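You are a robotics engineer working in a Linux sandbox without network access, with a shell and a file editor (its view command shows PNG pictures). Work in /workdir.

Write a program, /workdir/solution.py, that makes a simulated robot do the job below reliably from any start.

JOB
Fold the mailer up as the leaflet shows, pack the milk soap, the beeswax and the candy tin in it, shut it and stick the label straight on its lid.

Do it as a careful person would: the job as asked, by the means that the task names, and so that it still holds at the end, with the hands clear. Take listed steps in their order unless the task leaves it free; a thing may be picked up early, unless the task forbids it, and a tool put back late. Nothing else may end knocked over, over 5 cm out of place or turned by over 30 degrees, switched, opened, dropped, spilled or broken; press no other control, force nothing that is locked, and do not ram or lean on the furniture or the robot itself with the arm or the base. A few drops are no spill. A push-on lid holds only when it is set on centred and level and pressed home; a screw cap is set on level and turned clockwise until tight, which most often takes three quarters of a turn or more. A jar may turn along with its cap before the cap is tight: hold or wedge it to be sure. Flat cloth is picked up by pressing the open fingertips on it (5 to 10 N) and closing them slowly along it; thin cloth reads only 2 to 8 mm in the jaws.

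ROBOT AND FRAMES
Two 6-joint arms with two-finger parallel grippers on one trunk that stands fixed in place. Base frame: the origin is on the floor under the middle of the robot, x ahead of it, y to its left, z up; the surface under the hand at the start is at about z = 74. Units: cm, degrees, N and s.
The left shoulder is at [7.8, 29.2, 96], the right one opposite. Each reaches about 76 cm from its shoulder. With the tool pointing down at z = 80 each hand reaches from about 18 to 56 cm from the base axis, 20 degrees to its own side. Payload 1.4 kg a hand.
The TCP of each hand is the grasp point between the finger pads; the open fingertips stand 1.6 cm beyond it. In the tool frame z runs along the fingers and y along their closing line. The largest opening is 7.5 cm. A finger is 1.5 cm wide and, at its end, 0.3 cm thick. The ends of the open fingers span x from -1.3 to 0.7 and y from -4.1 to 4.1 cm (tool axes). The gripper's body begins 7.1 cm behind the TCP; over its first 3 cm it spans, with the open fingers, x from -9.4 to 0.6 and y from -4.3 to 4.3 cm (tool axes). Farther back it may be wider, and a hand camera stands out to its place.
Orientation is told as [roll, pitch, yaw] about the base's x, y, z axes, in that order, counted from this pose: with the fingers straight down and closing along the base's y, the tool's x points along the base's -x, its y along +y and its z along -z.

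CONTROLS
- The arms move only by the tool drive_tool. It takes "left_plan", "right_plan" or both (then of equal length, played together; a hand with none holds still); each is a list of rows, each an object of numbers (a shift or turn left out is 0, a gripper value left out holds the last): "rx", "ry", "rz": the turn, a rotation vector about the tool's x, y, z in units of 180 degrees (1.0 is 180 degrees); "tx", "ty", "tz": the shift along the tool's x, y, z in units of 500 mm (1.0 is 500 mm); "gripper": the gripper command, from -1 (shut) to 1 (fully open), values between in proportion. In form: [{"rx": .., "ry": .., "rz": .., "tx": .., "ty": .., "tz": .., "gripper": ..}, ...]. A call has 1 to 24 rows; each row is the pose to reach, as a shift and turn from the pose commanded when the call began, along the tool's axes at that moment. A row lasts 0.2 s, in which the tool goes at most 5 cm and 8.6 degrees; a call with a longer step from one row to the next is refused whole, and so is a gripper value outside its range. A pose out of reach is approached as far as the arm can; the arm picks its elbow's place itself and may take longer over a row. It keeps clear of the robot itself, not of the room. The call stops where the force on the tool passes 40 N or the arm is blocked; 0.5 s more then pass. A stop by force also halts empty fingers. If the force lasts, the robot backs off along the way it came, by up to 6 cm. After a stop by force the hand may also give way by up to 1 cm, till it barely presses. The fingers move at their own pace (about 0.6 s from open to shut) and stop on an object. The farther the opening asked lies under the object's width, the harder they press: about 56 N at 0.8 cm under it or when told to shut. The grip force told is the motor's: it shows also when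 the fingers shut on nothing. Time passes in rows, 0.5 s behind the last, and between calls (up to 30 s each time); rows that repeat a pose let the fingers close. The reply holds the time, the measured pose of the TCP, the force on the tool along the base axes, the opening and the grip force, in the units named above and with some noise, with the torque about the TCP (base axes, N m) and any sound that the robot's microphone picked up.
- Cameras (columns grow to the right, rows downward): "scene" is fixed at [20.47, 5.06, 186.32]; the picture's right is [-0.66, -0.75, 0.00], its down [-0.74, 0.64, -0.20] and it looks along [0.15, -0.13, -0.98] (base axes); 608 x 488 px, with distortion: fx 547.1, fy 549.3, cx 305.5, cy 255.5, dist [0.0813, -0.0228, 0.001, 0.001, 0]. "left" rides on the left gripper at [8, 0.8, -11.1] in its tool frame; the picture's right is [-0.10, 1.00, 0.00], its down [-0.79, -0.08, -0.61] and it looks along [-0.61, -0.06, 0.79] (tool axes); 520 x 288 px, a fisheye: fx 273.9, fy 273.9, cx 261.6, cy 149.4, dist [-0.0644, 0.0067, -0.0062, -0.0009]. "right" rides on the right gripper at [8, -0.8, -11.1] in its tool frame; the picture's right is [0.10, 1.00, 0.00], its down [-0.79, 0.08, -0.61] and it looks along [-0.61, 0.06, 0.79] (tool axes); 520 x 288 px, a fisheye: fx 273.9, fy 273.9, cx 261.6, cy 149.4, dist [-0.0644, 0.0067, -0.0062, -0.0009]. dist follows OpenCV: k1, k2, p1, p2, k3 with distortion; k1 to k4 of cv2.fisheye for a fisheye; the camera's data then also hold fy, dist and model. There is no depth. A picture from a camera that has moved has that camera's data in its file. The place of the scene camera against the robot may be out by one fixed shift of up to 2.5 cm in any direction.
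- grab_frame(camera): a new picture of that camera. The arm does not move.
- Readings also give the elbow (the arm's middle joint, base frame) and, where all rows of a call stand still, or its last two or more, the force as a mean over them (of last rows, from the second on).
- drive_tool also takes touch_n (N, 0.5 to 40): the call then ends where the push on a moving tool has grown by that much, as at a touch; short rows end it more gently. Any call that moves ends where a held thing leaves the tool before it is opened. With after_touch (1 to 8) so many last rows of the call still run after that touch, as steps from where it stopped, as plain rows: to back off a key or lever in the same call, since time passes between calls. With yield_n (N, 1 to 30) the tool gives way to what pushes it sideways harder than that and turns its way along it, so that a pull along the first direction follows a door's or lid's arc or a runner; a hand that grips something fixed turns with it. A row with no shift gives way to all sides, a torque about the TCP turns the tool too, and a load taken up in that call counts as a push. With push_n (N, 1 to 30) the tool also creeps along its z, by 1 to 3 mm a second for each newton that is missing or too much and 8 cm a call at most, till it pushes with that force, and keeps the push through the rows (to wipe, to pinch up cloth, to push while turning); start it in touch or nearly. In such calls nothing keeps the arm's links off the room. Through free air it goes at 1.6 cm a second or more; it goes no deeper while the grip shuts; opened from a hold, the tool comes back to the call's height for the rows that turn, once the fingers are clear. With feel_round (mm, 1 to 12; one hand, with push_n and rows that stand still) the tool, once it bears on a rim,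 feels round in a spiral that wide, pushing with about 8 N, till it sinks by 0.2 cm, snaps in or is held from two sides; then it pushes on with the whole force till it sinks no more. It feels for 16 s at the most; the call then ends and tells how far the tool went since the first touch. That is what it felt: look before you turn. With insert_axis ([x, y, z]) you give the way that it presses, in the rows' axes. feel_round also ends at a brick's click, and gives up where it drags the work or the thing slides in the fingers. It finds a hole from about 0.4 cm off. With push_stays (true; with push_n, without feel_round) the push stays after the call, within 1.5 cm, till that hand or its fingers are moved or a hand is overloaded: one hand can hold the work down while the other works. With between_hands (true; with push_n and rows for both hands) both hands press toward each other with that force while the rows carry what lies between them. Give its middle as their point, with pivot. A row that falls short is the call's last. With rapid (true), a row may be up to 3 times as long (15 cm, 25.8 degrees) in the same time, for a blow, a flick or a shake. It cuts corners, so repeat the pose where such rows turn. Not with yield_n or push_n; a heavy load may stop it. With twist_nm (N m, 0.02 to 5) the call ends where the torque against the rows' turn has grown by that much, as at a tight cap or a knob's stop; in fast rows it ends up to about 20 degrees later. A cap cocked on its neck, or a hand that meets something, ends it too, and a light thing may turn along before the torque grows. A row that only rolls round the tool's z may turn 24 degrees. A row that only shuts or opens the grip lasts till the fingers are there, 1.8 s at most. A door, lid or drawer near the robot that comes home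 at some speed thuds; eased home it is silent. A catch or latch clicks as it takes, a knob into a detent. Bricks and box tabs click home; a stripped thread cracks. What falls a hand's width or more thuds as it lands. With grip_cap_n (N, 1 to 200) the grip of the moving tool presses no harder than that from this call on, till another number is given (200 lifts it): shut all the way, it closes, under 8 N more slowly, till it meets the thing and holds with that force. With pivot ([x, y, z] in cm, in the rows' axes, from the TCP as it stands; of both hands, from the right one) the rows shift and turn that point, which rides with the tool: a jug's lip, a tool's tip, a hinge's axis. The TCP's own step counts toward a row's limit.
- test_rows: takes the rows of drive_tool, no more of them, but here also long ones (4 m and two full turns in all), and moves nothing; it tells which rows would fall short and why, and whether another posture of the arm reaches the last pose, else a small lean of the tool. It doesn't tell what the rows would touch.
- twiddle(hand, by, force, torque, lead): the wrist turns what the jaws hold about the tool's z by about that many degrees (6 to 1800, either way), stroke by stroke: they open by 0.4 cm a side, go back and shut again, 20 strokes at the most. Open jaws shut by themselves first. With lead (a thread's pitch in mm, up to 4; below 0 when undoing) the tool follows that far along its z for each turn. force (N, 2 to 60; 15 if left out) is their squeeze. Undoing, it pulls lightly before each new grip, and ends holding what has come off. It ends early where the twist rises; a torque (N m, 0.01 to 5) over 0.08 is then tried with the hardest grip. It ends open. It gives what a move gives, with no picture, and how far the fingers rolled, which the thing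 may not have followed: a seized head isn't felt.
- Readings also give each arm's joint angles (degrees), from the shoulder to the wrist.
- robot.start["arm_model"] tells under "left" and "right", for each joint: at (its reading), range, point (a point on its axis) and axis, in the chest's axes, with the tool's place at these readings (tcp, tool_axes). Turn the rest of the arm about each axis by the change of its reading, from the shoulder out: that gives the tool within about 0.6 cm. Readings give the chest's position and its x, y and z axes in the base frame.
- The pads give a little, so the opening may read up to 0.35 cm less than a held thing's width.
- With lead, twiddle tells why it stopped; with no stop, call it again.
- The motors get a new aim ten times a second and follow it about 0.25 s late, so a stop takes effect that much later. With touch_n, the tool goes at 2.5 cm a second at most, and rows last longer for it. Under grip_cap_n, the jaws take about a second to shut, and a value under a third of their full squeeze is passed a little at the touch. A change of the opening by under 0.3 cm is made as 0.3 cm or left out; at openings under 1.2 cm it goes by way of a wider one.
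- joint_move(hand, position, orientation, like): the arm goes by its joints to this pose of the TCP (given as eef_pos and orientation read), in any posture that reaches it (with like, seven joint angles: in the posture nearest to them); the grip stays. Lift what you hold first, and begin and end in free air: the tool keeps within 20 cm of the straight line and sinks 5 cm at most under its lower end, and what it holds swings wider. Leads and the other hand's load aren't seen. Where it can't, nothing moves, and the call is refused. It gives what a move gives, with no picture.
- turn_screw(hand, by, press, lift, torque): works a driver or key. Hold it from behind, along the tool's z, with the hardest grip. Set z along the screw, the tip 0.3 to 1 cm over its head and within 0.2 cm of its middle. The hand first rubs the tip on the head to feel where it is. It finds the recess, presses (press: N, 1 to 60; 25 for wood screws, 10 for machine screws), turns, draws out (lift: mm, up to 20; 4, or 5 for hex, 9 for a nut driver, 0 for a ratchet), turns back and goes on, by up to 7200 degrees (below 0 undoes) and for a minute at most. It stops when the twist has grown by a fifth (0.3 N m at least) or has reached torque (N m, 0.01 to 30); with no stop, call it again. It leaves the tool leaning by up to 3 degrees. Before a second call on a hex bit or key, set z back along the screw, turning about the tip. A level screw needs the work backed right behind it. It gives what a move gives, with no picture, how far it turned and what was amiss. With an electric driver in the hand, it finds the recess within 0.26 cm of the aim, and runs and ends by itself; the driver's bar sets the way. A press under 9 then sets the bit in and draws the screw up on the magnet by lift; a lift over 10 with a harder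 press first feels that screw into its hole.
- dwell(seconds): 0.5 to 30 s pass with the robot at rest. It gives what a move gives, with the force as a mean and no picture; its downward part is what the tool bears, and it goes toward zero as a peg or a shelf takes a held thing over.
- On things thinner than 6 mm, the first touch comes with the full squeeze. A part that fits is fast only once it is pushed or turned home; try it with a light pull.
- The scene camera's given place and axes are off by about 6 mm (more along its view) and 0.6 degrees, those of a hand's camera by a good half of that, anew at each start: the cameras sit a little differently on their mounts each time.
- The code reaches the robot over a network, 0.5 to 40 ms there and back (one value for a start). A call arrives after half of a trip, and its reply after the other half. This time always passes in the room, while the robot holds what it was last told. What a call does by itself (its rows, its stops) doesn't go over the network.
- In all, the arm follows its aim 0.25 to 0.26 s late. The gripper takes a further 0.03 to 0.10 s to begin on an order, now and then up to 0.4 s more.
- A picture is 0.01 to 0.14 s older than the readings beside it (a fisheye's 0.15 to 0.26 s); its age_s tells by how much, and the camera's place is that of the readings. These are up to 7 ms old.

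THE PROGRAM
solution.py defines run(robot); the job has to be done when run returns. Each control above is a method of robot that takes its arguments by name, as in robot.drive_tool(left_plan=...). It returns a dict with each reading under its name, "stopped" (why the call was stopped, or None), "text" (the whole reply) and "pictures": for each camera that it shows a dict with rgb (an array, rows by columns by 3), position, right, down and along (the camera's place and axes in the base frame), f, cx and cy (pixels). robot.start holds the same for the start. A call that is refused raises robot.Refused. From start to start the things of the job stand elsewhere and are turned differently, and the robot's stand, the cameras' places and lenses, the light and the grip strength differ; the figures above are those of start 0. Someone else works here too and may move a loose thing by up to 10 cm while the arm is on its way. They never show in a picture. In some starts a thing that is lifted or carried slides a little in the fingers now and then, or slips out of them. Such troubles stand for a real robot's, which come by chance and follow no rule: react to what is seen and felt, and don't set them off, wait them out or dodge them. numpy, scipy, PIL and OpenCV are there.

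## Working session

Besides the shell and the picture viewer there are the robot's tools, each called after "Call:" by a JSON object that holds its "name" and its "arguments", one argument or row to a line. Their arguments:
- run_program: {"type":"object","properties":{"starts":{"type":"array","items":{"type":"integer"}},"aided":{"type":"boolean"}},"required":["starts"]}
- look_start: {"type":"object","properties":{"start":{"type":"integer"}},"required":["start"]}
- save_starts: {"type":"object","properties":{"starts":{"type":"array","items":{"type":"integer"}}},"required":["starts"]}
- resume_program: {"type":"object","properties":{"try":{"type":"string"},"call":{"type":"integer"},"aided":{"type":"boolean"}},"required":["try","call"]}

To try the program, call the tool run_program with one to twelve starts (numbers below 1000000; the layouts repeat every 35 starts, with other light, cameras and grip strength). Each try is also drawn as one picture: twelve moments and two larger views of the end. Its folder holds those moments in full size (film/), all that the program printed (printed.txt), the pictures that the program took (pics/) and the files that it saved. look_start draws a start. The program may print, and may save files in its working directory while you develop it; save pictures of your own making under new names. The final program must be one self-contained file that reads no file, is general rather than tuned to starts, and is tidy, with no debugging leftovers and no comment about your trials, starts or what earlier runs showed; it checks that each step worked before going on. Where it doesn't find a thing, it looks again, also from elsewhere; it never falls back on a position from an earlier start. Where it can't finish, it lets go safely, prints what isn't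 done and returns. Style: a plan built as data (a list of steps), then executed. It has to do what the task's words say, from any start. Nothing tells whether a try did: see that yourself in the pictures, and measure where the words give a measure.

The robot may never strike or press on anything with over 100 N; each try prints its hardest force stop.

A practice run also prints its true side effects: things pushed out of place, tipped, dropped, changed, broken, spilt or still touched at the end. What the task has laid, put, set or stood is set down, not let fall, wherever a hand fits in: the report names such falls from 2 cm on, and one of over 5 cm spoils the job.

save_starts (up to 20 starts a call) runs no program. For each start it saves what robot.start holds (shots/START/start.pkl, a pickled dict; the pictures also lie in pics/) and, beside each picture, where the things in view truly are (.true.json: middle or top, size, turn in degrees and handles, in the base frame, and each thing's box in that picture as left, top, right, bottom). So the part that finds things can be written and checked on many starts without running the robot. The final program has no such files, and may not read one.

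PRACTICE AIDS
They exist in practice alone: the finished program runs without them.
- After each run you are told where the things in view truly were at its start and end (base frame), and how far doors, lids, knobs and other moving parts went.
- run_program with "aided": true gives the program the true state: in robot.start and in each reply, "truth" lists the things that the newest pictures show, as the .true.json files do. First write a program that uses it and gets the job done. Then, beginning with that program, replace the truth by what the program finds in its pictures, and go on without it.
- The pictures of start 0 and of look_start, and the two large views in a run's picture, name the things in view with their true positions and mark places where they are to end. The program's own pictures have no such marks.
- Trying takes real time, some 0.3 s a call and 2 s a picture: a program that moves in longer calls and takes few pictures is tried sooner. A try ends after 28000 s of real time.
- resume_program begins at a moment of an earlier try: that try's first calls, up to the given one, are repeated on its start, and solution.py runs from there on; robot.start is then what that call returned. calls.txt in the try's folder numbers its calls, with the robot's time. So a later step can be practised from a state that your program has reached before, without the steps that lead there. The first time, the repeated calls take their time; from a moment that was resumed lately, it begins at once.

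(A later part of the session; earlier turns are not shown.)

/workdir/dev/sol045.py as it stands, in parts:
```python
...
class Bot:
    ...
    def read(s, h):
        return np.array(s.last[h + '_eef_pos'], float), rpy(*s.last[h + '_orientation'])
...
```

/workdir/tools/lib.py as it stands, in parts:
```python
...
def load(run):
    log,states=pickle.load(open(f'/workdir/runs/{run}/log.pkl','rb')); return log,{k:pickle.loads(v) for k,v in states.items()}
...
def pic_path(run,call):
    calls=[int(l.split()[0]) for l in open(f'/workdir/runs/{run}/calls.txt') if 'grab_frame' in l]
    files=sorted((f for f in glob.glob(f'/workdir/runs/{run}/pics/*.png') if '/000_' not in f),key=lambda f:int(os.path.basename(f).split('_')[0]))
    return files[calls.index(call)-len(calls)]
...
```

```bash
cd /workdir && cat src/50_planner.py
```

```text
# ---------------------------------------------------------------- rehearsing and placing

def stack(goals):
    return Goal(*map(np.array, zip(*goals)))


def interpolate(starts, goals, step, turn):
    """Tracks of equal length from each hand's start through its goals."""
    tracks, starts = {hand: [] for hand in goals}, dict(starts)
    for ends in zip(*goals.values()):
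        legs, count = [], 1
        for hand, b in zip(goals, ends):
            a, starts[hand] = starts[hand], b
            if a.width == b.width:
                a = a._replace(point=a.point + a.axes @ (b.offset - a.offset), offset=b.offset)
            spin = turn_between(a.axes, b.axes)
            count = max(count, norm(b.point - a.point) / step, norm(spin) / turn,
                        norm(b.force - a.force) / 4, abs(b.width - a.width) / 2)
            legs.append((hand, a, b, spin))
        for f in np.linspace(0, 1, int(np.ceil(count - 1e-6)) + 1)[1:]:
            for hand, a, b, spin in legs:
                mixed = Goal(*[p + f * (q - p) for p, q in zip(a, b)])
                tracks[hand].append(mixed._replace(axes=a.axes @ rot(f * spin)))
    return tracks


def moments(script):
    """Where the hands are in the course of a script, without those that differ little."""
    now, kept = {}, []

    def note():
        last = kept[-1] if kept else {}
        if now and (set(now) != set(last) or any(
                norm(g.point - last[h].point) + norm(turn_between(g.axes, last[h].axes)) / 4
                + norm(g.force - last[h].force) / 2 > 2 for h, g in now.items())):
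            kept.append(dict(now))

    for entry in script:
        if isinstance(entry, Travel):
            now[entry.hand] = entry.goal
            now = {hand: goal for hand, goal in now.items() if goal}
            note()
        moves = entry.moves if isinstance(entry, (Scoop, Seat)) else [entry]
        for goals in [m.goals for m in moves if isinstance(m, Move)]:
            tracks = interpolate({h: now.get(h, goals[h][0]) for h in goals}, goals, 2, 8)
            for row in zip(*tracks.values()):
                now.update(zip(tracks, row))
                note()
    return kept


def in_batches(function, values, size):
    return np.concatenate([function(values[k:k + size]) for k in range(0, len(values), size)])


def walk_back(previous, node):
    """The nodes of a shortest path, from its start to this node."""
    chain = [node]
    while previous[chain[0]] >= 0:
        chain.insert(0, previous[chain[0]])
    return chain


def block_distance(points, site, size):
    """Distance of points from a block that stands on the table."""
    axes, origin = frame(site)
    local = (points - origin) @ axes - UP * size[2] / 2
    return norm(np.maximum(abs(local) - np.divide(size, 2), 0))


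class Room:
    """What the arms and the mailer have to keep clear of, and the reckoning of how well they do.
    Every `slack` is a margin in about cm: below zero the thing cannot be done."""
    TRUNK_FRONT, TRUNK_TOP, MAST_FRONT, MAST_SIDE, SHOULDER_RADIUS = 17.9, 87.3, 1.0, 9.0, 5.9

    def __init__(self):
        self.arms = {hand: Arm(hand) for hand in HANDS}
        self.near, self.right, self.left = 0.0, -80.0, 80.0
        self.leaflet = np.array([200.0, 0, 0])   # the middle of its foot, and the foot's slope
        self.label, self.items = None, {}
        self.site, self.angles, self.card = None, FLAT, KDTree([ZERO])

    def place_mailer(self, site, angles):
        self.site, self.angles = site, angles
        self.card = KDTree(at_site(site, surface_points(angles)))

    def surroundings(self):
        """The part of the table that the mailer and the hands round it take up."""
        return KDTree(self.site[:2] + 14 * heading(np.arange(0, 360, 10.0))[:, :2])

    def off_leaflet(self, points):
        x, y, z = np.moveaxis(points - [*self.leaflet[:2], TABLE], -1, 0)
        return np.maximum(0.87 * (self.leaflet[2] * y - x) + 0.45 * z, abs(y) - 23)

    def distance(self, points):
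        """Distance of points from the feeder, the leaning leaflet and the walls."""
        distance = np.minimum(self.off_leaflet(points), 68 - abs(points[..., 1]))
        if self.label is None:
            return distance
        feeder = self.label + np.r_[heading(self.label[2])[:2] * (FEEDER_BEHIND_LABEL - 1.2), 0]
        return np.minimum(distance, block_distance(points, feeder, FEEDER_SIZE + 2.4 * X))

    def clearance(self, hull, parts=slice(None)):
        around = (self.distance(hull_points(hull, 4)).min(-1) - HULL_RADIUS)[..., parts].min(-1)
        above = (hull[..., 2].min(-1) - TABLE - HULL_RADIUS)[..., PAST_FINGERS].min(-1)
        return np.minimum(around - 0.5, above + 0.5)

    def loose_clearance(self, hull, without=None, leeway=0.0):
        """How far hulls keep from the mailer, and from the items but for some leeway."""
        points = hull_points(hull, 6)
        distance = self.card.query(points, distance_upper_bound=10)[0]
        for name in self.items.keys() - {without}:
            apart = block_distance(points, self.items[name], ITEMS[name][:3])
            distance = np.minimum(distance, apart + leeway)
        return (distance.min(-1) - HULL_RADIUS).min(-1)

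    def trunk_clearance(self, hull):
        """How far an arm keeps from the trunk and its mast, and the hand from the shoulder."""
        x, y, z = np.moveaxis(hull, -1, 0)
        outside = np.minimum(np.maximum(x - self.TRUNK_FRONT, z - self.TRUNK_TOP),
                             np.maximum(x - self.MAST_FRONT, abs(y) - self.MAST_SIDE))
        off_shoulder = norm(hull - hull[..., -1:, :1, :]) - self.SHOULDER_RADIUS
        hand = np.s_[..., :len(TOOL_ENDS), :]
        outside[hand] = np.minimum(outside[hand], off_shoulder[hand])
        return (outside.min(-1) - HULL_RADIUS).min(-1)

    def hand_slack(self, hand, goal, parts=slice(None)):
        """The slack of one arm at goals in the room's frame, and its true and commanded hulls."""
        arm = self.arms[hand]
        q, reach = arm.joints(goal)
        sent = q + arm.preload(q, goal)
        true, told = arm.hull(arm.posture(q), goal.width), arm.hull(arm.nominal(sent), goal.width)
        bent = (np.minimum(q, sent)[..., 2] - FOREARM_KINK - 12) / 6
        off_table = goal.point[..., 0] - self.near - 0.5 + 5 * np.maximum(
            goal.point[..., 2] - TABLE - 1, 0)
        slacks = [reach + 0.5, bent, (joint_slack(sent) - 1) / 3, (joint_slack(q) - 1) / 3,
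                  self.clearance(true, parts), self.trunk_clearance(told), off_table]
        return np.min(np.broadcast_arrays(*slacks), 0), true, told

    def hands_slack(self, goals, parts=slice(None), leeway=0.3):
        """The slack of one hand, or of both and between them, at goals in the room's frame."""
        slacks, *hulls = zip(*[self.hand_slack(*pair, parts) for pair in goals.items()])
        slack = np.min(slacks, 0)
        if len(goals) == 2:
            uncrossed = goals['left'].point[..., 1] - goals['right'].point[..., 1] + 8
            slack = np.minimum(slack, uncrossed / 4)
            alive = slack > -1
            for left, right in hulls * alive.any().item():
                between = hull_gap(left[alive], right[alive]) + leeway
                slack[alive] = np.minimum(slack[alive], between)
        return slack

    def slack(self, rows, sites, parts=slice(None)):
        """The slack of a script's moments (columns) with its frame at each of the sites."""
        sites = np.atleast_2d(np.asarray(sites, float))
        slack = np.zeros((len(sites), len(rows)))
        for hands in {frozenset(row) for row in rows}:
            columns = [k for k, row in enumerate(rows) if row.keys() == hands]
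            goals = {hand: stack([rows[k][hand] for k in columns]) for hand in hands}
            slack[:, columns] = in_batches(
                lambda some: self.hands_slack({hand: placed_goal(some[:, None], goal)
                                               for hand, goal in goals.items()}, parts),
                sites, 1500 // len(columns) + 1)
        return slack

    def mailer_slack(self, sites):
        """How well the mailer stands on the table at the sites, clear of the things round it."""
        card, base = surface_points(self.angles, 4.0), np.c_[PANELS['base'].outline, np.zeros(4)]
        around = in_batches(lambda some: self.distance(at_site(some, card)).min(-1), sites, 300)
        return np.minimum(around - 0.7, at_site(sites, base)[..., 0].min(-1) - self.near)


def course(arm, start, end, shares):
    """Goals on the way between postures; the fingertips go evenly round the shoulder."""
    def polar(q):
        tip = arm.posture(q).tip - arm.shoulder
        return np.stack([bearing(tip), norm(tip[..., :2]), tip[..., 2]], -1)

    shares = shares[:, None]
    swing, radius, height = ((1 - shares) * polar(start) + shares * polar(end)).T
    points = arm.shoulder + radius[:, None] * heading(swing) + height[:, None] * UP
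    axes = arm.posture(start + shares * (end - start)).axes
    return Goal(points, axes, np.zeros(len(shares)), 0 * points, 0 * points)


def find_way(room, hand, start, goal, other_hulls, seed):
    """A short track through free air: the cheapest chain of courses between scattered stops.
    The courses from a stop are examined only once that stop lies on the best chain so far."""
    arm, random = room.arms[hand], np.random.default_rng(seed)

    def toll(track):
        slack, *hulls = room.hand_slack(hand, track._replace(width=max(start.width, goal.width)))
        free = np.min([room.loose_clearance(hulls[0]), room.clearance(hulls[0]) + 1,
                       track.point[:, 2] - TABLE,
                       *[hull_gap(*pair) - 0.5 for pair in zip(hulls, other_hulls)]], 0)
        return (0.3 * np.maximum(3.5 - free, 0) ** 2 + 30 * np.maximum(0.7 - free, 0)
                + 200 * np.maximum(0.2 - slack, 0))

    ends, resting = arm.joints(stack([start, goal]))[0], arm.joints(arm.parked(45))[0]
    stops = course(arm, *ends, np.clip(random.uniform(-1, 2, 150), 0, 1))
    scatter = random.uniform([-16, -16, -2], [8, 16, 26], (150, 3)) - 6 * stops.axes[..., 2]
    stops = shifted(stops, scatter * random.uniform(0.15, 1, (150, 1)))
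    q = np.r_[ends, [resting], arm.joints(stops)[0][np.argsort(toll(stops) // 2, stable=True)[:45]]]
    tips = arm.posture(q).tip
    rows = np.maximum(norm(tips[:, None] - tips) / 4.2, abs(q[:, None] - q).max(-1) / 7)
    cost, unseen, chain = rows + 1, set(range(len(q))), [0, 1]
    while unseen & set(chain):
        stop = min(unseen & set(chain))
        unseen.remove(stop)
        if unseen:
            counts = (2 * rows[stop, list(unseen)]).astype(int) + 1
            others = np.repeat(list(unseen), counts)
            shares = np.concatenate([(np.arange(count) + 0.5) / count for count in counts])
            cost[stop] += np.bincount(others, toll(course(arm, q[stop], q[others], shares)), len(q))
            cost[:, stop] = cost[stop]
        chain = walk_back(dijkstra(cost, indices=0, return_predecessors=True)[1], 1)
    legs = [course(arm, q[a], q[b], np.linspace(0, 1, int(rows[a, b]) + 2)[1:])
            for a, b in zip(chain, chain[1:])]
    track = Goal(*map(np.concatenate, zip(*legs)))
    widths = np.linspace(start.width, goal.width, len(track.point) + 1)[1:]
    return [*map(Goal._make, zip(*track._replace(width=widths)))][:-1] + [goal]


class Routes:
    """The cheapest ways to take the mailer anywhere else. A grip gives the hands' goals with the
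    mailer at a site; on the way it may be changed for another, by way of its `approaches`."""
    STEP, SHAPE = np.array([2.5, 2.5, 12.0]), np.array([15, 21, 31])
    REGRIP, DIGGING, FAILURE = 5, 5, 25

    def __init__(self, room, grips, approaches, failures):
        self.corner = np.r_[(room.site[:2] - [22, -22]) % self.STEP[:2] + [22, -22],
                            room.site[2] - 180]
        self.sites = self.corner + self.STEP * np.indices(self.SHAPE).reshape(3, -1).T
        standing = room.mailer_slack(self.sites)
        crowding = np.where(standing > min(-3, room.mailer_slack(room.site[None])[0] - 1),
                            3 * np.maximum(1.5 - standing, 0) ** 2, np.inf)
        self.tolls = np.array([self.toll(room, grip, (), crowding) for grip in grips])
        *held, free = np.arange((len(grips) + 1) * len(self.sites)).reshape(-1, *self.SHAPE)
        links = []
        for grip, nodes, toll, failed in zip(grips, held, self.tolls, failures):
            regrip = np.max([self.toll(room, grip, pose, toll) for pose in approaches], 0)
            regrip += self.REGRIP + self.FAILURE * failed
            links += [(nodes, free, regrip), (free, nodes, regrip)]
            digs = np.stack([np.maximum(norm((goal.point - room.arms[hand].shoulder)[:, :2])
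                                        - TRAILING_REACH, 0) * (goal.force[:, 2] < 0)
                             for hand, goal in grip(self.sites).items()], -1)
            for axis, way in product(range(3), (1, -1)):
                a, cost, dig = (np.moveaxis(v, axis, 0)[::way] for v in (
                    nodes, toll.reshape(self.SHAPE), digs.reshape(*self.SHAPE, -1)))
                digging = self.DIGGING * np.maximum(dig[1:] - dig[:-1], 0).sum(-1)
                links.append((a[:-1], a[1:], (cost[:-1] + cost[1:]) / 2 + digging))
        a, b, cost = (np.concatenate([part.ravel() for part in parts]) for parts in zip(*links))
        a, b, cost = (part[np.isfinite(cost)] for part in (a, b, cost))
        graph = sparse.csr_matrix((cost, (a, b)), 2 * [free.max() + 1])
        costs, self.previous = dijkstra(graph, True, free.flat[self.cell(room.site)], True)
        self.costs = costs[free.ravel()]

    def toll(self, room, grip, pose, base):
        """What it costs at each site, beyond a base cost, to have the hands in this grip."""
        def cost(sites):
            goals = grip(sites, *pose)
            slack = room.hands_slack(goals, leeway=-0.9)
            tilt = sum(1 + goal.axes[:, 2, 2] for goal in goals.values())
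            return np.where(slack > -1, 1 + 8 * tilt + 2 * np.maximum(2 - slack, 0) ** 2
                            + 100 * np.maximum(0.4 - slack, 0), np.inf)

        toll, passable = base.copy(), np.isfinite(base)
        if passable.any():
            toll[passable] += in_batches(cost, self.sites[passable], 1500)
        return toll

    def cell(self, sites):
        offsets = sites - self.corner
        offsets[..., 2] %= 360
        cells = np.clip(np.round(offsets / self.STEP).astype(int), 0, self.SHAPE - 1)
        return np.ravel_multi_index(cells.T, self.SHAPE)

    def cost(self, sites):
        return self.costs[self.cell(sites)]

    def legs(self, target):
        """The way to the target as (number of the grip, sites) for each grip that it takes."""
        free, count, cell = len(self.tolls), len(self.sites), self.cell(target)
        chain = walk_back(self.previous, free * count + cell)
        if len(chain) == 1:
            chain = [self.tolls[:, cell].argmin() * count + cell]
        grips, cells = np.divmod(chain, count)
        changes = np.flatnonzero(np.diff(grips)) + 1
        legs = [(grip, self.sites[some]) for grip, some
                in zip(grips[np.r_[0, changes]], np.split(cells, changes)) if grip != free]
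        grip, sites = legs.pop()
        turned = sites[-1, 2] + wrap(target[2] - sites[-1, 2])
        legs.append((grip, np.r_[sites, [[*target[:2], turned]]]))
        return [(grip, self.straightened(grip, sites)) for grip, sites in legs]

    def straightened(self, grip, sites):
        way, at = [sites[0]], 0
        while at < len(sites) - 1:
            for to in range(len(sites) - 1, at, -1):
                count = int(2 * abs((sites[to] - sites[at]) / self.STEP).max()) + 2
                line = np.linspace(sites[at], sites[to], count)
                tolls = [self.tolls[grip, self.cell(way)].max() for way in (line, sites[at:to + 1])]
                if tolls[0] <= tolls[1] + 1:
                    break
            way, at = way + list(line[1:]), to
        return np.array(way)


def choose_site(room, rows, facing, routes):
    """The site near which a script has the most slack, if it is not too far to get to; and that
    slack. The script's moments are tried on all sites only once they have proved to be tight."""
    steps = np.array([2.0, 2.0, 6.0])
    shape = (13, 22, 11)
    sites = [32, -16, facing - 30] + steps * np.indices(shape).reshape(3, -1).T
    cost = routes.cost(sites)
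    if not np.isfinite(cost).any():
        raise Trouble('the hands find no way to move the mailer')
    slack, tried = np.clip(room.mailer_slack(sites), -3, 1), set()
    while True:
        nearby = ndimage.uniform_filter(slack.reshape(shape), 3, mode='nearest').ravel()
        best = np.argmax(slack + nearby - 0.005 * cost - 0.002 * abs(sites[:, 2] - facing))
        around = sites[best] + np.r_[[ZERO], np.diag(steps), -np.diag(steps)]
        tight = set(room.slack(rows, around).argmin(1)) - tried
        if not tight:
            return sites[best], slack[best]
        tried |= tight
        alive = slack > -3
        least = room.slack([rows[k] for k in tight], sites[alive]).min(1)
        slack[alive] = least.clip(-3, slack[alive])


def trodden(room, tracks):
    """The points of the table that the hands come near on their (hand, goals)."""
    points = []
    for hand, goals in tracks:
        hull = hull_points(room.hand_slack(hand, goals)[1], 4)
        points.append(hull[hull[..., 2] - HULL_RADIUS[:, None] < TABLE + 3.5])
    return np.concatenate(points)


def choose_grip(room, name, leans):
    """The item's site, turned the way that the left hand can take it, and the hand's lean."""
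    item, site = ITEMS[name], room.items[name]
    turns = np.arange(0, 360, 15 if item.length == item.width else 180)
    choices = [(site + turn * UP, lean) for turn, lean in product(turns, leans)]
    goals = stack([placed_goal(site, item_grip(item, lean, back))
                   for site, lean in choices for back in (0, 3, 5.5, 8)])
    slack, hull, _ = room.hand_slack('left', goals)
    slack = np.minimum(slack, room.loose_clearance(hull, name, 1.3) - 0.6).reshape(-1, 4).min(1)
    outward = bearing(site - room.arms['left'].shoulder)
    awkward = [abs(lean - 30) / 50 + abs(wrap(site[2] - outward)) / 300 for site, lean in choices]
    best = np.argmax(np.minimum(slack, 1.5) - awkward - 10 * (slack < 0))
    return choices[best] if slack[best] >= 0 else None


def first_roomy(choices, slack_of):
    """The first choice that has slack enough, or else the one with the most; and its slack."""
    best = None, -np.inf
    for choice in choices:
        best = max(best, (choice, slack_of(choice)), key=lambda pair: pair[1])
        if best[1] >= 0.3:
            break
    return best


def choose_rake(room, name):
    """The site of a far item, turned away from the shoulder, and the script to draw it in."""
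    site = np.r_[room.items[name][:2], bearing(room.items[name] - room.arms['left'].shoulder)]

    def slack_of(script):
        goals = placed_goal(site, stack([row['left'] for row in moments(script)]))
        slack, hull, _ = room.hand_slack('left', goals)
        return np.minimum(slack, room.loose_clearance(hull, name, 3)).min()

    scripts = [rake(ITEMS[name], *way) for way in product((25, 35, 45, 55, 62), (1, -1))]
    return site, first_roomy(scripts, slack_of)[0]


def choose_laying(room, hold):
    """The pitch at which the label is laid on the lid in this hold, and the slack."""
    return first_roomy((30, 35, 25, 42, 20),
                       lambda pitch: room.slack(moments(lay_label(hold, pitch)), room.site).min())


def choose_peeling(room, failures):
    """A hold in which the label can be laid, and the pitch and the pull to peel it off with."""
    slacks = {hold: choose_laying(room, hold)[1]
              for hold in map(LabelHold._make, product(range(-30, 41, 5), (-1, 1)))}
    holds = [hold for hold, slack in slacks.items() if slack >= min(0.2, max(slacks.values()))]

    def awkwardness(way):
        hold, pitch, pull = way
        return abs(hold.yaw) / 2 + abs(pitch - 22) - pull + 20 * failures[hold, pitch]

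    def slack_of(way):
        slack = room.slack(moments(peel_label(*way)), room.label, PAST_FINGERS)
        return slack.min() - failures[way[:2]] / 2

    ways = sorted(product(holds, range(12, 61, 8), (8, 4, 1)), key=awkwardness)
    return first_roomy(ways, slack_of)[0]


def choose_parking(room, name, lean, busy, overview):
    """A place for an item off the busy part of the table, where it is easily taken up again."""
    places = np.array(list(product(np.arange(room.near + 6, room.near + 42, 2),
                                   np.arange(22, room.left - 6, 2), [TABLE])))
    sites = np.c_[places[:, :2], bearing(places - room.arms['left'].shoulder)]
    rows = [{'left': item_grip(ITEMS[name], angle, back)} for angle in (lean, 30)
            for back in (0, 3, 5.5, 8)]
    apart = [norm(places[:, :2] - site[:2]) - 9.5
             for other, site in room.items.items() if other != name]
    roomy = np.min([room.slack(rows, sites).min(1), room.card.query(places)[0] - 7, *apart], 0)
    in_view = np.clip(overview.margin(places) - 25, -20, 0)
    score = (np.minimum(busy.query(places[:, :2])[0], 9) + 10 * np.minimum(roomy - 0.5, 0)
             + in_view / 10 + 0.1 * places[:, 1] - 0.03 * norm((sites - room.items[name])[:, :2]))
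    return sites[score.argmax()]


def viewing(arm, aim, toward, zenith, distance, spin, off_axis=28):
    """Goals at which a hand's camera looks at a point past the open fingers."""
    view = leaning(aim, toward, zenith).axes
    axes = view @ rot(np.multiply.outer(spin, UP)) @ rot(off_axis * Y)
    points = aim - np.asarray(distance)[..., None] * view[..., 2] - apply(axes, arm.seat)
    return Goal(points, axes, 7.5 + 0 * points[..., 0], 0 * points, 0 * points)


def overlook(room, hand, aim, toward=0, zenith=10, distance=42):
    """A view of a point that comes as near as may be to this bearing and angle from the zenith."""
    ways = np.array(list(product(range(-90, 121, 30), (10, 25, 40, 55), [distance],
                                 range(-180, 180, 30))))
    goals = viewing(room.arms[hand], np.array(aim), *ways.T, off_axis=20)
    slack, hull, _ = room.hand_slack(hand, goals)
    amiss = abs(ways[:, :2] - [toward, zenith]) @ [zenith / 6000, 0.01]
    best = np.argmax(np.minimum(slack, room.loose_clearance(hull) - 2).clip(max=2) - amiss)
    return Goal(*(part[best] for part in goals))


def choose_views(room, hand, aim, count, taken):
    """Views of a point from postures unlike one another and unlike those already taken."""
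    arm, random = room.arms[hand], np.random.default_rng([count, len(taken)])
    goals = viewing(arm, aim, *random.uniform([-180, 0, 29, -180], [180, 52, 40, 180], (3000, 4)).T)
    slack, hull, _ = room.hand_slack(hand, goals)
    q = arm.joints(goals)[0]
    free = np.flatnonzero((slack > 2.5) & (goals.point[:, 2] > TABLE + 12)
                          & ((arm.sign * hull[..., 1]).min((-1, -2)) > -20))
    if len(free) < count:
        raise Trouble(f'the {hand} hand finds no view of the table')
    scale, chosen = 1 / q[free].std(0), []
    for _ in range(count):
        others = np.array([arm.joints(arm.parked(0))[0], *taken, *q[chosen]])
        novelty = norm((q[free, None] - others) * scale).min(1)
        detour = abs(q[free] - (q[chosen[-1]] if chosen else others[0])).max(1)
        chosen.append(free[np.argmax(novelty - np.maximum(detour - 70, 0) / 20)])
    return [Goal(*(part[k] for part in goals)) for k in chosen]
```

```bash
cd /workdir && cat src/60_vision.py; cat tools/lib.py
```

```text
# ---------------------------------------------------------------- seeing

CELL = 0.5
GRID = np.stack(np.meshgrid(np.arange(10, 100, CELL), np.arange(-80, 80, CELL), [TABLE],
                            indexing='ij'), -1)[:, :, 0]
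Shape = namedtuple('Shape', 'points tangents normals')
RIMS = [trace_outline(panel.outline, 0.8) for panel in PANELS.values()]
RIM_POINTS, RIM_TANGENTS, RIM_CORNERS = map(np.concatenate, zip(*RIMS))
RIM_PANEL = np.repeat(np.arange(len(RIMS)), [len(rim[0]) for rim in RIMS])
RIM_SPLITS = np.flatnonzero(np.diff(RIM_PANEL)) + 1


def ramp(value, zero, one):
    return np.clip((value - zero) / (one - zero), 0, 1)


def mailer_shape(site, angles):
    placed, (turn, origin) = fold_panels(angles), frame(site)
    axes, shifts = map(np.array, zip(*[placed[name] for name in PANELS]))
    axes, shifts = (turn @ axes)[RIM_PANEL], (shifts @ turn.T + origin)[RIM_PANEL]
    return Shape(apply(axes, RIM_POINTS) + shifts, apply(axes, RIM_TANGENTS), axes[..., 2])


def camera_pose(data):
    axes = np.stack([data['right'], data['down'], data['along']], -1)
    return np.array(data['position'], float), Rotation.from_matrix(axes).as_matrix()


class Picture:
    """A picture with its camera's pose. Colours are log ratios against the table's green, so
    that the light and the camera's cast drop out: `red` and `blue` to green, and `light`."""

    def __init__(self, data, position, axes):
        self.lens, self.position, self.axes = data, position, axes
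        rgb = cv2.GaussianBlur(data['rgb'].astype(np.float32), (0, 0), 0.8) + 4
        red, green, blue = np.moveaxis(np.log(rgb), -1, 0)
        tones = np.stack([red - green, blue - green, green], -1)
        table = self.table_tone(tones)
        self.red, self.blue, self.light = np.moveaxis(tones - table, -1, 0)
        self.warmth = rgb[..., 0] - np.exp(table[0] - table[1] + 0.28) * rgb[..., 2]
        lit, grey = ramp(self.light, -1.3, -0.9), ramp(self.red + self.blue, 0.12, 0.2)
        brown = self.red - self.blue
        self.green = lit * (1 - grey) * ramp(self.red, 0.16, 0.1) * ramp(self.blue, -0.26, -0.18)
        self.white = grey * ramp(self.light, 0.08, 0.2) * ramp(self.blue, -0.13, -0.07)
        self.card = lit * ramp(brown, 0.28, 0.38) * ramp(self.blue, -0.04, -0.1)
        self.evidence = self.card - self.green - 0.3 * self.white

    def table_tone(self, tones):
        seen = self.sample(tones, GRID[30:130:3, 60:-60:3], np.nan).reshape(-1, 3)
        seen = seen[(seen[:, 0] < 0) & (seen[:, 2] > 3.2)]
        if len(seen) < 20:
            raise Trouble('the table is not in view')
        tone = np.median(seen[seen[:, 0] <= np.percentile(seen[:, 0], 60)], 0)
        for _ in range(4):
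            near = norm((seen - tone) / [0.08, 0.08, 0.5])
            tone = np.median(seen[near <= max(1.2, near.min())], 0)
        return tone

    def project(self, points):
        x, y, z = np.moveaxis((points - self.position) @ self.axes, -1, 0)
        lens, k = self.lens, self.lens['dist']
        if lens['model'] == 'fisheye':
            radius = np.hypot(x, y) + 1e-9
            angle = np.arctan2(radius, z)
            scale = angle / radius * np.polyval([*k[3::-1], 1], np.minimum(angle, 1.25) ** 2)
            u, v = x * scale, y * scale
        else:
            x, y = x / z, y / z
            r2 = np.minimum(x * x + y * y, 1)
            scale = np.polyval([k[4], k[1], k[0], 1], r2) + 2 * (k[2] * y + k[3] * x)
            u, v = x * scale + k[3] * r2, y * scale + k[2] * r2
        return np.stack([lens['f'] * u + lens['cx'], lens['fy'] * v + lens['cy']], -1)

    @staticmethod
    def at_pixels(image, pixels, outside=0.0):
        return cv2.remap(image.astype(np.float32, copy=False), pixels.astype(np.float32), None,
                         cv2.INTER_LINEAR, borderValue=[outside] * 4)

    def sample(self, image, points, outside=0.0):
        return self.at_pixels(image, self.project(points), outside)

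    def margin(self, points):
        """How many pixels inside the picture's border the points lie."""
        pixels = self.project(points)
        return np.minimum(pixels, self.red.shape[::-1] - pixels).min(-1)

    def mask(self, polygons):
        mask = np.zeros(self.red.shape, np.uint8)
        for pixels in polygons:
            cv2.fillPoly(mask, [np.round(pixels * 16).astype(np.int32)], 1, shift=4)
        return mask

    def keep_to_table(self, room):
        """The floor has the colour of card, so what lies beyond the table's rim says nothing."""
        rim = trace_outline([(room.near + 0.5, room.right), (110, room.right), (110, room.left),
                             (room.near + 0.5, room.left)], 3.0)[0] + TABLE * UP
        self.evidence *= self.mask([self.project(rim)])

    def silhouette(self, shape):
        return self.mask(np.split(self.project(shape.points), RIM_SPLITS))

    def overlap(self, shape):
        return float(np.sum(self.evidence, where=self.silhouette(shape) > 0))

    def edges(self, shape, reach):
        """Pair the shape's outline with the card's edges found within so many pixels of it:
        rim indices, shifts onto the card's face, the edges' pixels and their normals."""
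        pixels, mask = self.project(shape.points), self.silhouette(shape)
        tangents = unit(self.project(shape.points + 0.1 * shape.tangents) - pixels)
        normals = tangents @ [[0, 1], [-1, 0]]
        behind, before = self.at_pixels(mask, pixels[:, None] + [[-3], [3]] * normals[:, None]).T
        index = np.flatnonzero((abs(behind - before) > 0.8) & ~RIM_CORNERS)
        if not len(index):
            return index, np.zeros((0, 3)), np.zeros((0, 2)), np.zeros((0, 2))
        normals = normals[index] * np.sign(behind - before)[index, None]
        lift = shape.normals[index] * CARD / 2
        moved = self.project(shape.points[index] + lift) - pixels[index]
        outward = np.sign(dot(moved, normals))[:, None]
        pixels, offsets = pixels[index] + outward * moved, np.arange(-reach - 3, reach + 3.1, 0.5)
        lines = pixels[:, None] + offsets[:, None] * normals[:, None]
        warmth, evidence = self.at_pixels(self.warmth, lines), self.at_pixels(self.evidence, lines)
        drop = warmth[:, 3:-7] - warmth[:, 7:-3]
        a, b, c, offsets = drop[:, :-2], drop[:, 1:-1], drop[:, 2:], offsets[6:-6]
        peak = (b > 6) & (b > a) & (b >= c) & (evidence[:, :-12] > 0.5) & (evidence[:, 12:] < -0.2)
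        best = np.arange(len(b)), np.argmax(b * peak * (1 - 0.3 * abs(offsets) / reach), 1)
        a, b, c, good = a[best], b[best], c[best], peak[best]
        found = offsets[best[1]] + 0.25 * (a - c) / np.minimum(a - 2 * b + c, -1e-6)
        return (index[good], (outward * lift)[good], (pixels + found[:, None] * normals)[good],
                normals[good])


def align(pictures, shape_of, prior, reaches, start=None):
    """Fit the parameters of a shape to the edges in the pictures. Gives them, their information
    and how many points of the outline lie on an edge."""
    x = np.zeros(len(prior)) if start is None else start
    for reach in reaches:
        pairs = [picture.edges(shape_of(x), reach) for picture in pictures]

        def misses(x):
            points = shape_of(x).points
            return np.concatenate([dot(picture.project(points[index] + lift) - pixels, normals)
                                   for picture, (index, lift, pixels, normals)
                                   in zip(pictures, pairs)])

        x, information = fit(misses, prior, max(0.7, reach / 4), x, 2)
    return x, information, int(np.sum(abs(misses(x)) < 1.2))


def locate_mailer(pictures, site, angles, free=()):
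    """The mailer's site, the angles of the `free` creases, and the share of its silhouette that
    the pictures gainsay. The search starts from what is expected."""
    def state(x):
        return site + x[:3], {**angles, **{name: angles.get(name, 0) + change
                                           for name, change in zip(free, x[3:])}}

    def score(x):
        shape = mailer_shape(*state(x))
        return sum(picture.overlap(shape) for picture in pictures) - abs(x[3:]).sum()

    x = climb(score, np.zeros(3 + len(free)), [2, 2, 4] + len(free) * [0], 3)[0]
    for names in 2 * [('lid', name) if name == 'tuck' else (name,) for name in free]:
        sweep = list(product(*[np.arange(0, 121, 15) - angles.get(name, 0) for name in names]))
        trials = np.tile(x, (len(sweep) + 1, 1))
        trials[1:, [3 + free.index(name) for name in names]] = sweep
        x = max(trials, key=score)
    x = climb(score, x, [1, 1, 2] + len(free) * [8], 3)[0]
    settled = x.copy()
    x = settled + align(pictures, lambda change: mailer_shape(*state(settled + change)),
                        [0.5, 0.5, 1.5] + len(free) * [2.0], (4, 3, 2))[0]
    shape = mailer_shape(*state(x))
    inside = np.concatenate([picture.evidence[cv2.erode(picture.silhouette(shape), None) > 0]
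                             for picture in pictures])
    return *state(x), (np.sum(inside < -0.5) + 50) / (np.sum(abs(inside) > 0.5) + 50)


def search_mailer(picture, site, angles):
    """The likeliest site of a mailer that has been pushed or turned a good way."""
    if not angles:
        return find_blank(picture)[0]
    changes = product(range(-12, 13, 4), range(-12, 13, 4), range(-40, 41, 20))
    return max(site + list(changes), key=lambda site: picture.overlap(mailer_shape(site, angles)))


def resect(picture, site, prior):
    """The shift and turn, about the site, that take the flat blank to where the picture shows
    it; their information; and the number of edge points that agree."""
    flat, centre = mailer_shape(site, FLAT), frame(site)[1]

    def shape_of(x):
        turn = rot(x[3:])
        return Shape((flat.points - centre) @ turn.T + centre + x[:3], flat.tangents @ turn.T,
                     flat.normals @ turn.T)

    x = climb(lambda x: picture.overlap(shape_of(x)), np.zeros(6), [2, 2, 1, 0, 0, 4], 3)[0]
    return align([picture], shape_of, prior, (12, 8, 5, 3, 3), x)


def seat_scene_camera(picture, site):
    """The blank's site, and the pose of the fixed camera set right by the blank's known size.
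    What this camera then shows is the room's frame; the arms are calibrated to it."""
    x, _, agreeing = resect(picture, site, [5, 5, 2.5, 0.4, 0.4, 10])
    site = site + x[[0, 1, 5]]
    centre, back = frame(site)[1], rot(np.r_[x[3:5], 0]).T
    position = back @ (picture.position - centre - x[2] * UP) + centre
    return site, (position, back @ picture.axes), agreeing


def best_placement(evidence, outlines, bearings, margin=0.0):
    """The site at which outlines cover the most evidence, given on the grid, and its mean there
    less that in a margin round them."""
    size = int((max(norm(np.array(outline)).max() for outline in outlines) + margin) / CELL) + 2
    best = -np.inf, None
    for angle in bearings:
        inside = np.zeros((2 * size + 1,) * 2, np.float32)
        for outline in outlines:
            cells = np.array(outline) @ rot(angle * UP)[:2, :2].T / CELL + size
            cv2.fillPoly(inside, [np.round(cells[:, ::-1] * 16).astype(np.int32)], 1, shift=4)
        around = cv2.dilate(inside, None, iterations=int(margin / CELL)) - inside
        stencil = inside / inside.sum() - around / max(around.sum(), 1)
        scores = cv2.filter2D(evidence, -1, stencil, borderType=cv2.BORDER_CONSTANT)
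        cell = np.unravel_index(scores.argmax(), scores.shape)
        best = max(best, (scores[cell], (*GRID[cell][:2], angle)), key=lambda pair: pair[0])
    return np.array(best[1]), best[0]


def find_blank(picture):
    outlines = [panel.outline for panel in PANELS.values()]
    return best_placement(picture.sample(picture.evidence, GRID), outlines, range(-180, 180, 5))


def find_table(picture, room):
    green = ndimage.binary_opening(picture.sample(picture.green, GRID) > 0.5, np.ones((3, 3)))
    rows, columns = (np.flatnonzero(green.sum(axis) * CELL > 8) for axis in (1, 0))
    if not (len(rows) and len(columns)):
        raise Trouble('the table is not in view')
    room.near, (room.right, room.left) = GRID[rows[0], 0, 0], GRID[0, columns[[0, -1]], 1]


def find_leaflet(picture, room, blank):
    """The leaflet is the largest pale patch at the back of the table; fit a line to its foot."""
    covered = cv2.dilate(picture.silhouette(mailer_shape(blank, FLAT)), None, iterations=4)
    pale = picture.sample((1 - picture.green) * (picture.light > 0) * (1 - covered), GRID) > 0.5
    pale &= (abs(GRID[..., 0] - room.near - 49) < 11) & (abs(GRID[..., 1]) < 45)
    patches, count = ndimage.label(ndimage.binary_opening(pale, np.ones((2, 5))))
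    if count:
        patch = patches == 1 + np.bincount(patches.ravel())[1:].argmax()
        x, y = np.where(patch, GRID[..., 0], np.inf).min(0), GRID[0, :, 1]
        x, y = x[x < x.min() + 8] - CELL / 2, y[x < x.min() + 8]
        line = fit(lambda k: np.median(x) + k[0] + k[1] * (y - y.mean()) - x, [5, 1], 0.4)[0]
        room.leaflet = np.array([np.median(x) + line[0], y.mean(), line[1]])


def footprint(length, width):
    """The outline of a thing that is round where length and width are the same."""
    if length == width:
        return heading(np.arange(0, 360, 20.0))[:, :2] * length / 2
    return np.array([(1, 1), (1, -1), (-1, -1), (-1, 1)]) * [length / 2, width / 2]


def fit_face(picture, evidence, outline, heights, site):
    """Refine a thing's site so that its outline at these heights takes in the most evidence."""
    rim = trace_outline(outline, 1.5)[0]
    points = np.concatenate([rim + height * UP for height in heights])

    def score(site):
        hull = cv2.convexHull(picture.project(at_site(site, points)).astype(np.float32))
        return np.sum(evidence, where=picture.mask([hull[:, 0]]) > 0)

    return climb(score, site, [0.8, 0.8, 8], 5)[0]


def item_colour(picture, name, table_light=-np.inf):
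    red, blue, light = picture.red, picture.blue, picture.light
    if name == 'candy tin':
        return ramp(red + blue, 0.42, 0.52) * ramp(red, 0.28, 0.38) * ramp(light, -1.8, -1.4)
    if name == 'beeswax':
        return ramp(blue, -0.36, -0.46) * ramp(red + blue, 0, -0.1)
    return picture.green * ramp(light - table_light, 0.12, 0.25)


def find_item(picture, name, where):
    """The site of an item within the cells `where` of the grid, or None. The soap is a paler
    green than the table round it; the others have their own colour round a white print."""
    item = ITEMS[name]
    top, outline = GRID + item.height * UP, footprint(item.length, item.width)
    light = picture.sample(picture.light * picture.green, top)
    background = cv2.medianBlur(np.uint8(np.clip(128 + 100 * light, 0, 255)), 35) / 100 - 1.28
    colour = picture.sample(item_colour(picture, name), top)
    printed = (1 - picture.green) * (1 - picture.card) * ramp(picture.light, -0.8, -0.5)
    if name == 'milk soap':
        colour *= ramp(light - background, 0.12, 0.25)
    else:
        framed = cv2.dilate(colour, np.ones((11, 11), np.uint8)) * picture.sample(printed, top)
        colour = np.maximum(colour, 0.7 * framed)
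    bearings = [0] if item.length == item.width else range(-90, 90, 10)
    site, score = best_placement(colour * where, [outline], bearings, 1.0)
    if score < 0.35:
        return None
    cell = np.unravel_index(norm(GRID[..., :2] - site[:2]).argmin(), where.shape)
    own = item_colour(picture, name, background[cell])
    evidence = 2 * own - np.maximum(own, picture.green + picture.card)
    if name == 'milk soap':
        return fit_face(picture, evidence, outline, [item.height], site)
    return fit_face(picture, evidence + 0.3 * printed, outline, [0.3, item.height], site)


def shows_in_box(picture, name, site):
    floor = np.array(list(product(np.arange(-5, 5.1, CELL), np.arange(-8, 8.1, CELL), [1.8])))
    colour = picture.sample(item_colour(picture, name), at_site(site, floor)[None])
    return colour.sum() * CELL ** 2 > 3


def find_label(picture, where):
    """The site of the label on its dark feeder, its x pointing from the free end to the feeder."""
    top, outline = GRID + FEEDER_SIZE[2] * UP, footprint(*LABEL_SIZE)
    white = cv2.morphologyEx(picture.sample(picture.white, top), cv2.MORPH_CLOSE, np.ones((4, 4)))
    dark = picture.sample(ramp(picture.light, -0.3, -0.6), top)
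    beside_dark = cv2.blur(dark, (25, 25)) > 0.12
    site, score = best_placement(white * (where & beside_dark), [outline], range(-90, 90, 10), 1.5)
    if score < 0.45:
        return None
    evidence = 2 * ramp(picture.light, -0.1, 0.3) * (1 - picture.green) - 1
    site = fit_face(picture, evidence, outline, [FEEDER_SIZE[2]], site)
    ends = at_site(site, np.array([[(k * 7, y, FEEDER_SIZE[2]) for y in range(-4, 5)]
                                   for k in (1, -1)]))
    ahead, behind = picture.sample(picture.light, ends).mean(1)
    return site if ahead < behind else site + [0, 0, 180]


def fit_label(picture, site, axes, middle):
    """How the label is shifted and turned from where it should be in a plane, which is given in
    the frame of a site; None if it is not there."""
    shares = np.linspace(-0.49, 0.49, 50)
    spots = np.stack(np.meshgrid(shares, shares, 0), -1)[:, :, 0] * [*LABEL_SIZE, 0]
    evidence = picture.white - picture.card - picture.green

    def plainness(change):
        points = (spots @ rot(change[2] * UP).T + change * [1, 1, 0]) @ axes.T + middle
        return picture.sample(evidence, at_site(site, points)).mean()

    change, plain = climb(plainness, ZERO, [0.8, 0.8, 8], 5)
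    return change if plain > 0.4 and norm(change / [4, 4, 60]) < 1 else None


# A hand camera's sight of the flat blank: the joint readings, the blank's place and turn in the
# camera's axes, its middle in the room, and the weights of a miss.
Sight = namedtuple('Sight', 'q place turn centre weights')
ERROR_SPREAD = [1.5, 2, 2, 4, 2, 4, 1.5, 1.5, 1, 1, 1] + 3 * [0.5] + 3 * [0.4]


def sight_of_blank(data, pose, q, room):
    picture = Picture(data, *pose)
    picture.keep_to_table(room)
    x, information, agreeing = resect(picture, room.site, 3 * [3] + 3 * [6])
    if agreeing < 50:
        return None
    centre = frame(room.site)[1]
    spread = np.linalg.inv(information) + np.diag(3 * [0.1 ** 2] + 3 * [0.2 ** 2])
    return Sight(q, (centre + x[:3] - picture.position) @ picture.axes, picture.axes.T @ rot(x[3:]),
                 centre, np.linalg.inv(np.linalg.cholesky(spread)))


def calibrate(arm, sights):
    """Set the arm's error from its sights; gives how many of them bear it out."""
    q, place, turn, centre, weights = map(np.array, zip(*sights))

    def misses(error):
        position, axes = arm.camera(q, error)
        return apply(weights, np.c_[position + apply(axes, place) - centre,
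                                    turn_between(np.eye(3), axes @ turn)])

    for scale in (np.inf, 6, 2.5):
        arm.error = fit(lambda error: misses(error).ravel(), ERROR_SPREAD, scale, arm.error, 3)[0]
    return int(np.sum(norm(misses(arm.error)) < 5))
import pickle,glob,json,sys,time,os
for _f in sorted(glob.glob('/workdir/src/[0-9]*.py')): exec(compile(open(_f).read(),_f,'exec'))
np.set_printoptions(precision=2,suppress=True,linewidth=200)
EDGE=dict(enumerate([20.5,15,26.5,30,18,15.5,20.5,19.5,25.5,15.5,17.5,20.5,29,21,19,15.5,34.5,16,19.5,30.5,25,30,25.5,20.5,28.5,14.5,35.5,19.5,18.5,31,30,29.5,29.5,14,25]))
RIGHT=dict(enumerate([-70,-70,-57,-66,-65,-60,-62,-66,-61,-72,-60,-66,-54,-56,-65,-63,-55,-62,-57,-61,-57,-71,-62,-60,-75,-72,-65,-60,-63,-76,-76,-75,-58,-55,-60]))
def truth(s):
    T={}
    for c in ['scene','left','right']:
        for t in json.load(open(f'/workdir/shots/{s}/pics/000_{c}.true.json'))['things']: T[t['name']]=t
    return T
def start(s): return pickle.load(open(f'/workdir/shots/{s}/start.pkl','rb'))
def tsite(t,d=90): return np.array([*t['centre'][:2],wrap(t['yaw']+d)])
def troom(s):
    r=Room(); d=start(s)['pictures']['scene']; P=Picture(d,*camera_pose(d)); find_table(P,r); find_leaflet(P,r,tsite(truth(s)['mailer'])); r.label=tsite(truth(s)['label']); return r
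def reading(L,h):
    axes=Rotation.from_euler('xyz',L[h+'_orientation'],degrees=True).as_matrix()@LEVEL; return np.array(L[h+'_eef_pos'])+1.6*axes[:,2],axes
def seat(arm,h,s):
    S=start(s); tip,axes=reading(S,h); p,R=camera_pose(S['pictures'][h]); arm.seat,arm.seat_axes=(p-tip)@axes,axes.T@R
ERR=np.array([1,1.3,1.3,2.8,1,2.8,.8,.4,.4,.3,.6,.4,.2,.4,.3,.2,.1])
def randerr(r,seed):
    g=np.random.default_rng(seed)
    for h in HANDS: r.arms[h].error=g.normal(size=17)*ERR*(1 if h=='right' else .6); r.arms[h].error[10]-=.5
    return r
def scene(s):
    d=start(s)['pictures']['scene']; P=Picture(d,*camera_pose(d)); r=Room(); find_table(P,r); P.keep_to_table(r)
    site,pose,n=seat_scene_camera(P,find_blank(P)[0]); P=Picture(d,*pose); find_table(P,r); find_leaflet(P,r,site); P.keep_to_table(r); T=tsite(truth(s)['mailer'])
    def tog(t):
        p=(np.r_[t[:2],74]-frame(T)[1])@frame(T)[0]; return np.r_[at_site(site,p[None])[0,:2],t[2]+wrap(site[2]-T[2])]
    return P,r,site,tog
def load(run):
    log,states=pickle.load(open(f'/workdir/runs/{run}/log.pkl','rb')); return log,{k:pickle.loads(v) for k,v in states.items()}
def room_of(S):
    r=Room(); vars(r).update(S['room'])
    if r.site is not None: r.place_mailer(r.site,r.angles)
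    for h,a in r.arms.items(): a.error,a.seat,a.seat_axes=S['arms'][h]
    return r
def picture_of(run,e,pose=None):
    from PIL import Image
    n,cam,d=e['pic']; d=dict(d,rgb=np.array(Image.open(f'/workdir/runs/{run}/pics/{n:03d}_{cam}.png').convert('RGB')))
    return Picture(d,*(pose or e.get('pose') or e['state']['rig']['scene_pose']))
def ghull(r,h,g): a=r.arms[h]; return a.hull(a.posture(a.joints(g)[0]),g.width)
def pic_path(run,call):
    calls=[int(l.split()[0]) for l in open(f'/workdir/runs/{run}/calls.txt') if 'grab_frame' in l]
    files=sorted((f for f in glob.glob(f'/workdir/runs/{run}/pics/*.png') if '/000_' not in f),key=lambda f:int(os.path.basename(f).split('_')[0]))
    return files[calls.index(call)-len(calls)]
def picture_of(run,e,pose=None):
    from PIL import Image
    n,cam,d=e['pic']; d=dict(d,rgb=np.array(Image.open(pic_path(run,n)).convert('RGB')))
    return Picture(d,*(pose or e.get('pose') or e['state']['rig']['scene_pose']))
```

```bash
cd /workdir && cat tools/showlook.py tools/sites.py tools/why.py; ls runs/062_start48 runs/062_start48/pics | head -30; ls runs/062_start48/pics | tail -22
```

```text
# showlook.py RUN:kind:index|#call ... -> dev/v.jpg crops with the estimated outline (left raw)
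exec(open('/workdir/tools/lib.py').read())
out=[]
for a in sys.argv[1:]:
    run,call=a.split('#'); log,_=load(run); e=[e for e in log if e['pic'] and e['pic'][0]==int(call)][-1]; P=picture_of(run,e); S=e['state']['room']
    im=P.lens['rgb'].copy(); c=P.project(frame(S['site'])[1]+frame(S['site'])[0]@[3,0,5]).astype(int); K=2; R=105
    M=np.array([[K,0,K*(R-c[0])],[0,K,K*(R-c[1])]],float); im=cv2.warpAffine(im,M,(2*K*R,2*K*R),flags=cv2.INTER_CUBIC); im2=im.copy()
    for pts in np.split(P.project(mailer_shape(S['site'],S['angles']).points),RIM_SPLITS): cv2.polylines(im2,[np.round(pts*K+M[:,2]).astype(np.int32)],True,(0,0,255),1)
    out.append(np.r_[im,im2])
cv2.imwrite('/workdir/dev/v.jpg',np.concatenate(out,1)[...,::-1],[1,85])
# best site and slack of each bring step on layouts: sites.py "range(35)" [step indices]
exec(open('/workdir/tools/lib.py').read())
class Free:
    def cost(s,sites): return np.zeros(len(sites))
steps=[(i,p) for i,p in enumerate(PLAN) if p.action is Job.bring]
WALLS_UP={"front":85,"back":83}; RIGHT_ROLLED={"front":90,"back":88,**side_folded("right")}; OPEN_BOX={**RIGHT_ROLLED,"back":90,**side_folded("left")}; ANG=[FLAT,WALLS_UP,RIGHT_ROLLED,OPEN_BOX,OPEN_BOX]
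pick=eval(sys.argv[2]) if len(sys.argv)>2 else range(4)
ROWS={k:[row for s in steps[k][1].arguments[1] for row in moments(s)] for k in pick}
for s in eval(sys.argv[1]):
    r=randerr(troom(s),s); o=''
    for k in pick:
        r.place_mailer(np.array([40.,0,0]),ANG[k]); site,sl=choose_site(r,ROWS[k],steps[k][1].arguments[0],Free())
        o+=' | %s %5.2f'%(site.round().astype(int),sl)
    print('%2d e%2.0f'%(s,r.near),o,flush=True)
# why.py "script expr" "sites" layout : tight rows and which term limits them
exec(open('/workdir/tools/lib.py').read())
NAMES=['f%d'%k for k in range(8)]+['body','rail-','rail+','stalk','cam','wrist','w5','knuckle','fore','fork','upper']
def pair(a,b):
    d=segment_distance(a[:,None],b[None])-GUARD_RADIUS[:,None]-GUARD_RADIUS; i,j=np.unravel_index(d.argmin(),d.shape); return d[i,j]+.3,'%s/%s'%(NAMES[i],NAMES[j])
def terms(r,row,site):
    T={}; H={}
    for h,g in row.items():
        g=placed_goal(site,g); a=r.arms[h]; q,reach=a.joints(g); sent=q+a.preload(q,g); true,told=H[h]=a.hull(a.posture(q),g.width),a.hull(a.nominal(sent),g.width); k=h[0]
        T[k+' reach']=reach+.5; T[k+' bent']=(min(q[2],sent[2])-FOREARM_KINK-12)/6
        for nm,x in (('sent',sent),('q',q)):
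            js=np.minimum(x-JOINT_RANGE[0],JOINT_RANGE[1]-x); T[k+' joint%d'%js.argmin()]=min(T.get(k+' joint%d'%js.argmin(),9),(js.min()-1)/3)
        T[k+' room']=r.clearance(true); o=np.maximum(told[...,0]-16.6,told[...,2]-86).min(-1)-HULL_RADIUS; T[k+' trunk '+NAMES[o.argmin()]]=r.trunk_clearance(told)
    if len(row)==2:
        for i,nm in enumerate(('true','told')):
            d,p=pair(H['left'][i],H['right'][i]); T[nm+' '+p]=d
    return T
def why(r,script,site,limit=1.0):
    rows=moments(script); worst={}
    for k,row in enumerate(rows):
        for n,v in terms(r,row,site).items():
            if v<limit and v<worst.get(n,(9,))[0]: worst[n]=(v,k,{h[0]:g.point.round(1).tolist() for h,g in row.items()})
    for n,(v,k,p) in sorted(worst.items(),key=lambda x:x[1][0]): print('   %5.2f %-22s row %d/%d %s'%(v,n,k,len(rows),p))
if __name__=='__main__':
    for s in eval(sys.argv[3]):
        r=randerr(troom(s),s)
        for site in eval(sys.argv[2]):
            print(s,site); why(r,eval(sys.argv[1]),np.array(site,float))
runs/062_start48:
calls.txt
film
film.png
log.pkl
pics
printed.txt
solution.py
trace.txt

runs/062_start48/pics:
000_left.json
000_left.png
000_right.json
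000_right.png
000_scene.json
000_scene.png
006_scene.json
006_scene.png
010_left.json
010_left.png
014_left.json
014_left.png
017_left.json
017_left.png
021_left.json
021_left.png
024_scene.json
024_scene.png
030_right.json
450_left.json
450_left.png
454_scene.json
454_scene.png
462_scene.json
462_scene.png
467_left.json
467_left.png
468_scene.json
468_scene.png
475_scene.json
475_scene.png
480_left.json
480_left.png
481_scene.json
481_scene.png
488_scene.json
488_scene.png
493_left.json
493_left.png
494_scene.json
494_scene.png
```

```bash
cd /workdir && cat > /tmp/a.py <<'E'
exec(open('/workdir/tools/lib.py').read())
from PIL import Image
ims=[np.array(Image.open(pic_path('062_start48',c)).convert('RGB')) for c in (416,433)] if 0 else None
calls=[l.strip() for l in open('/workdir/runs/062_start48/calls.txt') if 'grab_frame' in l][-14:]
print(*calls,sep='\n')
a=np.array(Image.open('/workdir/runs/062_start48/pics/450_left.png').convert('RGB')); b=np.array(Image.open('/workdir/runs/062_start48/pics/467_left.png').convert('RGB'))
cv2.imwrite('/workdir/dev/v.jpg',np.concatenate([a,b],1)[...,::-1],[1,85])
log,st=load('062_start48'); S=st[max(st)]; print({k:v for k,v in S['room'].items() if k in('near','left','right','items')})
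E
python3 /tmp/a.py
```

```text
397 938.6 s grab_frame
403 949.7 s grab_frame
413 971.0 s grab_frame
417 977.1 s grab_frame
421 985.8 s grab_frame
429 997.2 s grab_frame
434 1005.4 s grab_frame
435 1005.4 s grab_frame
442 1014.3 s grab_frame
447 1021.6 s grab_frame
448 1021.6 s grab_frame
455 1031.3 s grab_frame
460 1039.2 s grab_frame
461 1039.2 s grab_frame
{'near': np.float64(19.5), 'right': np.float64(-43.5), 'left': np.float64(69.0), 'items': {'candy tin': array([44.7, 64.5, 24.5])}}
```

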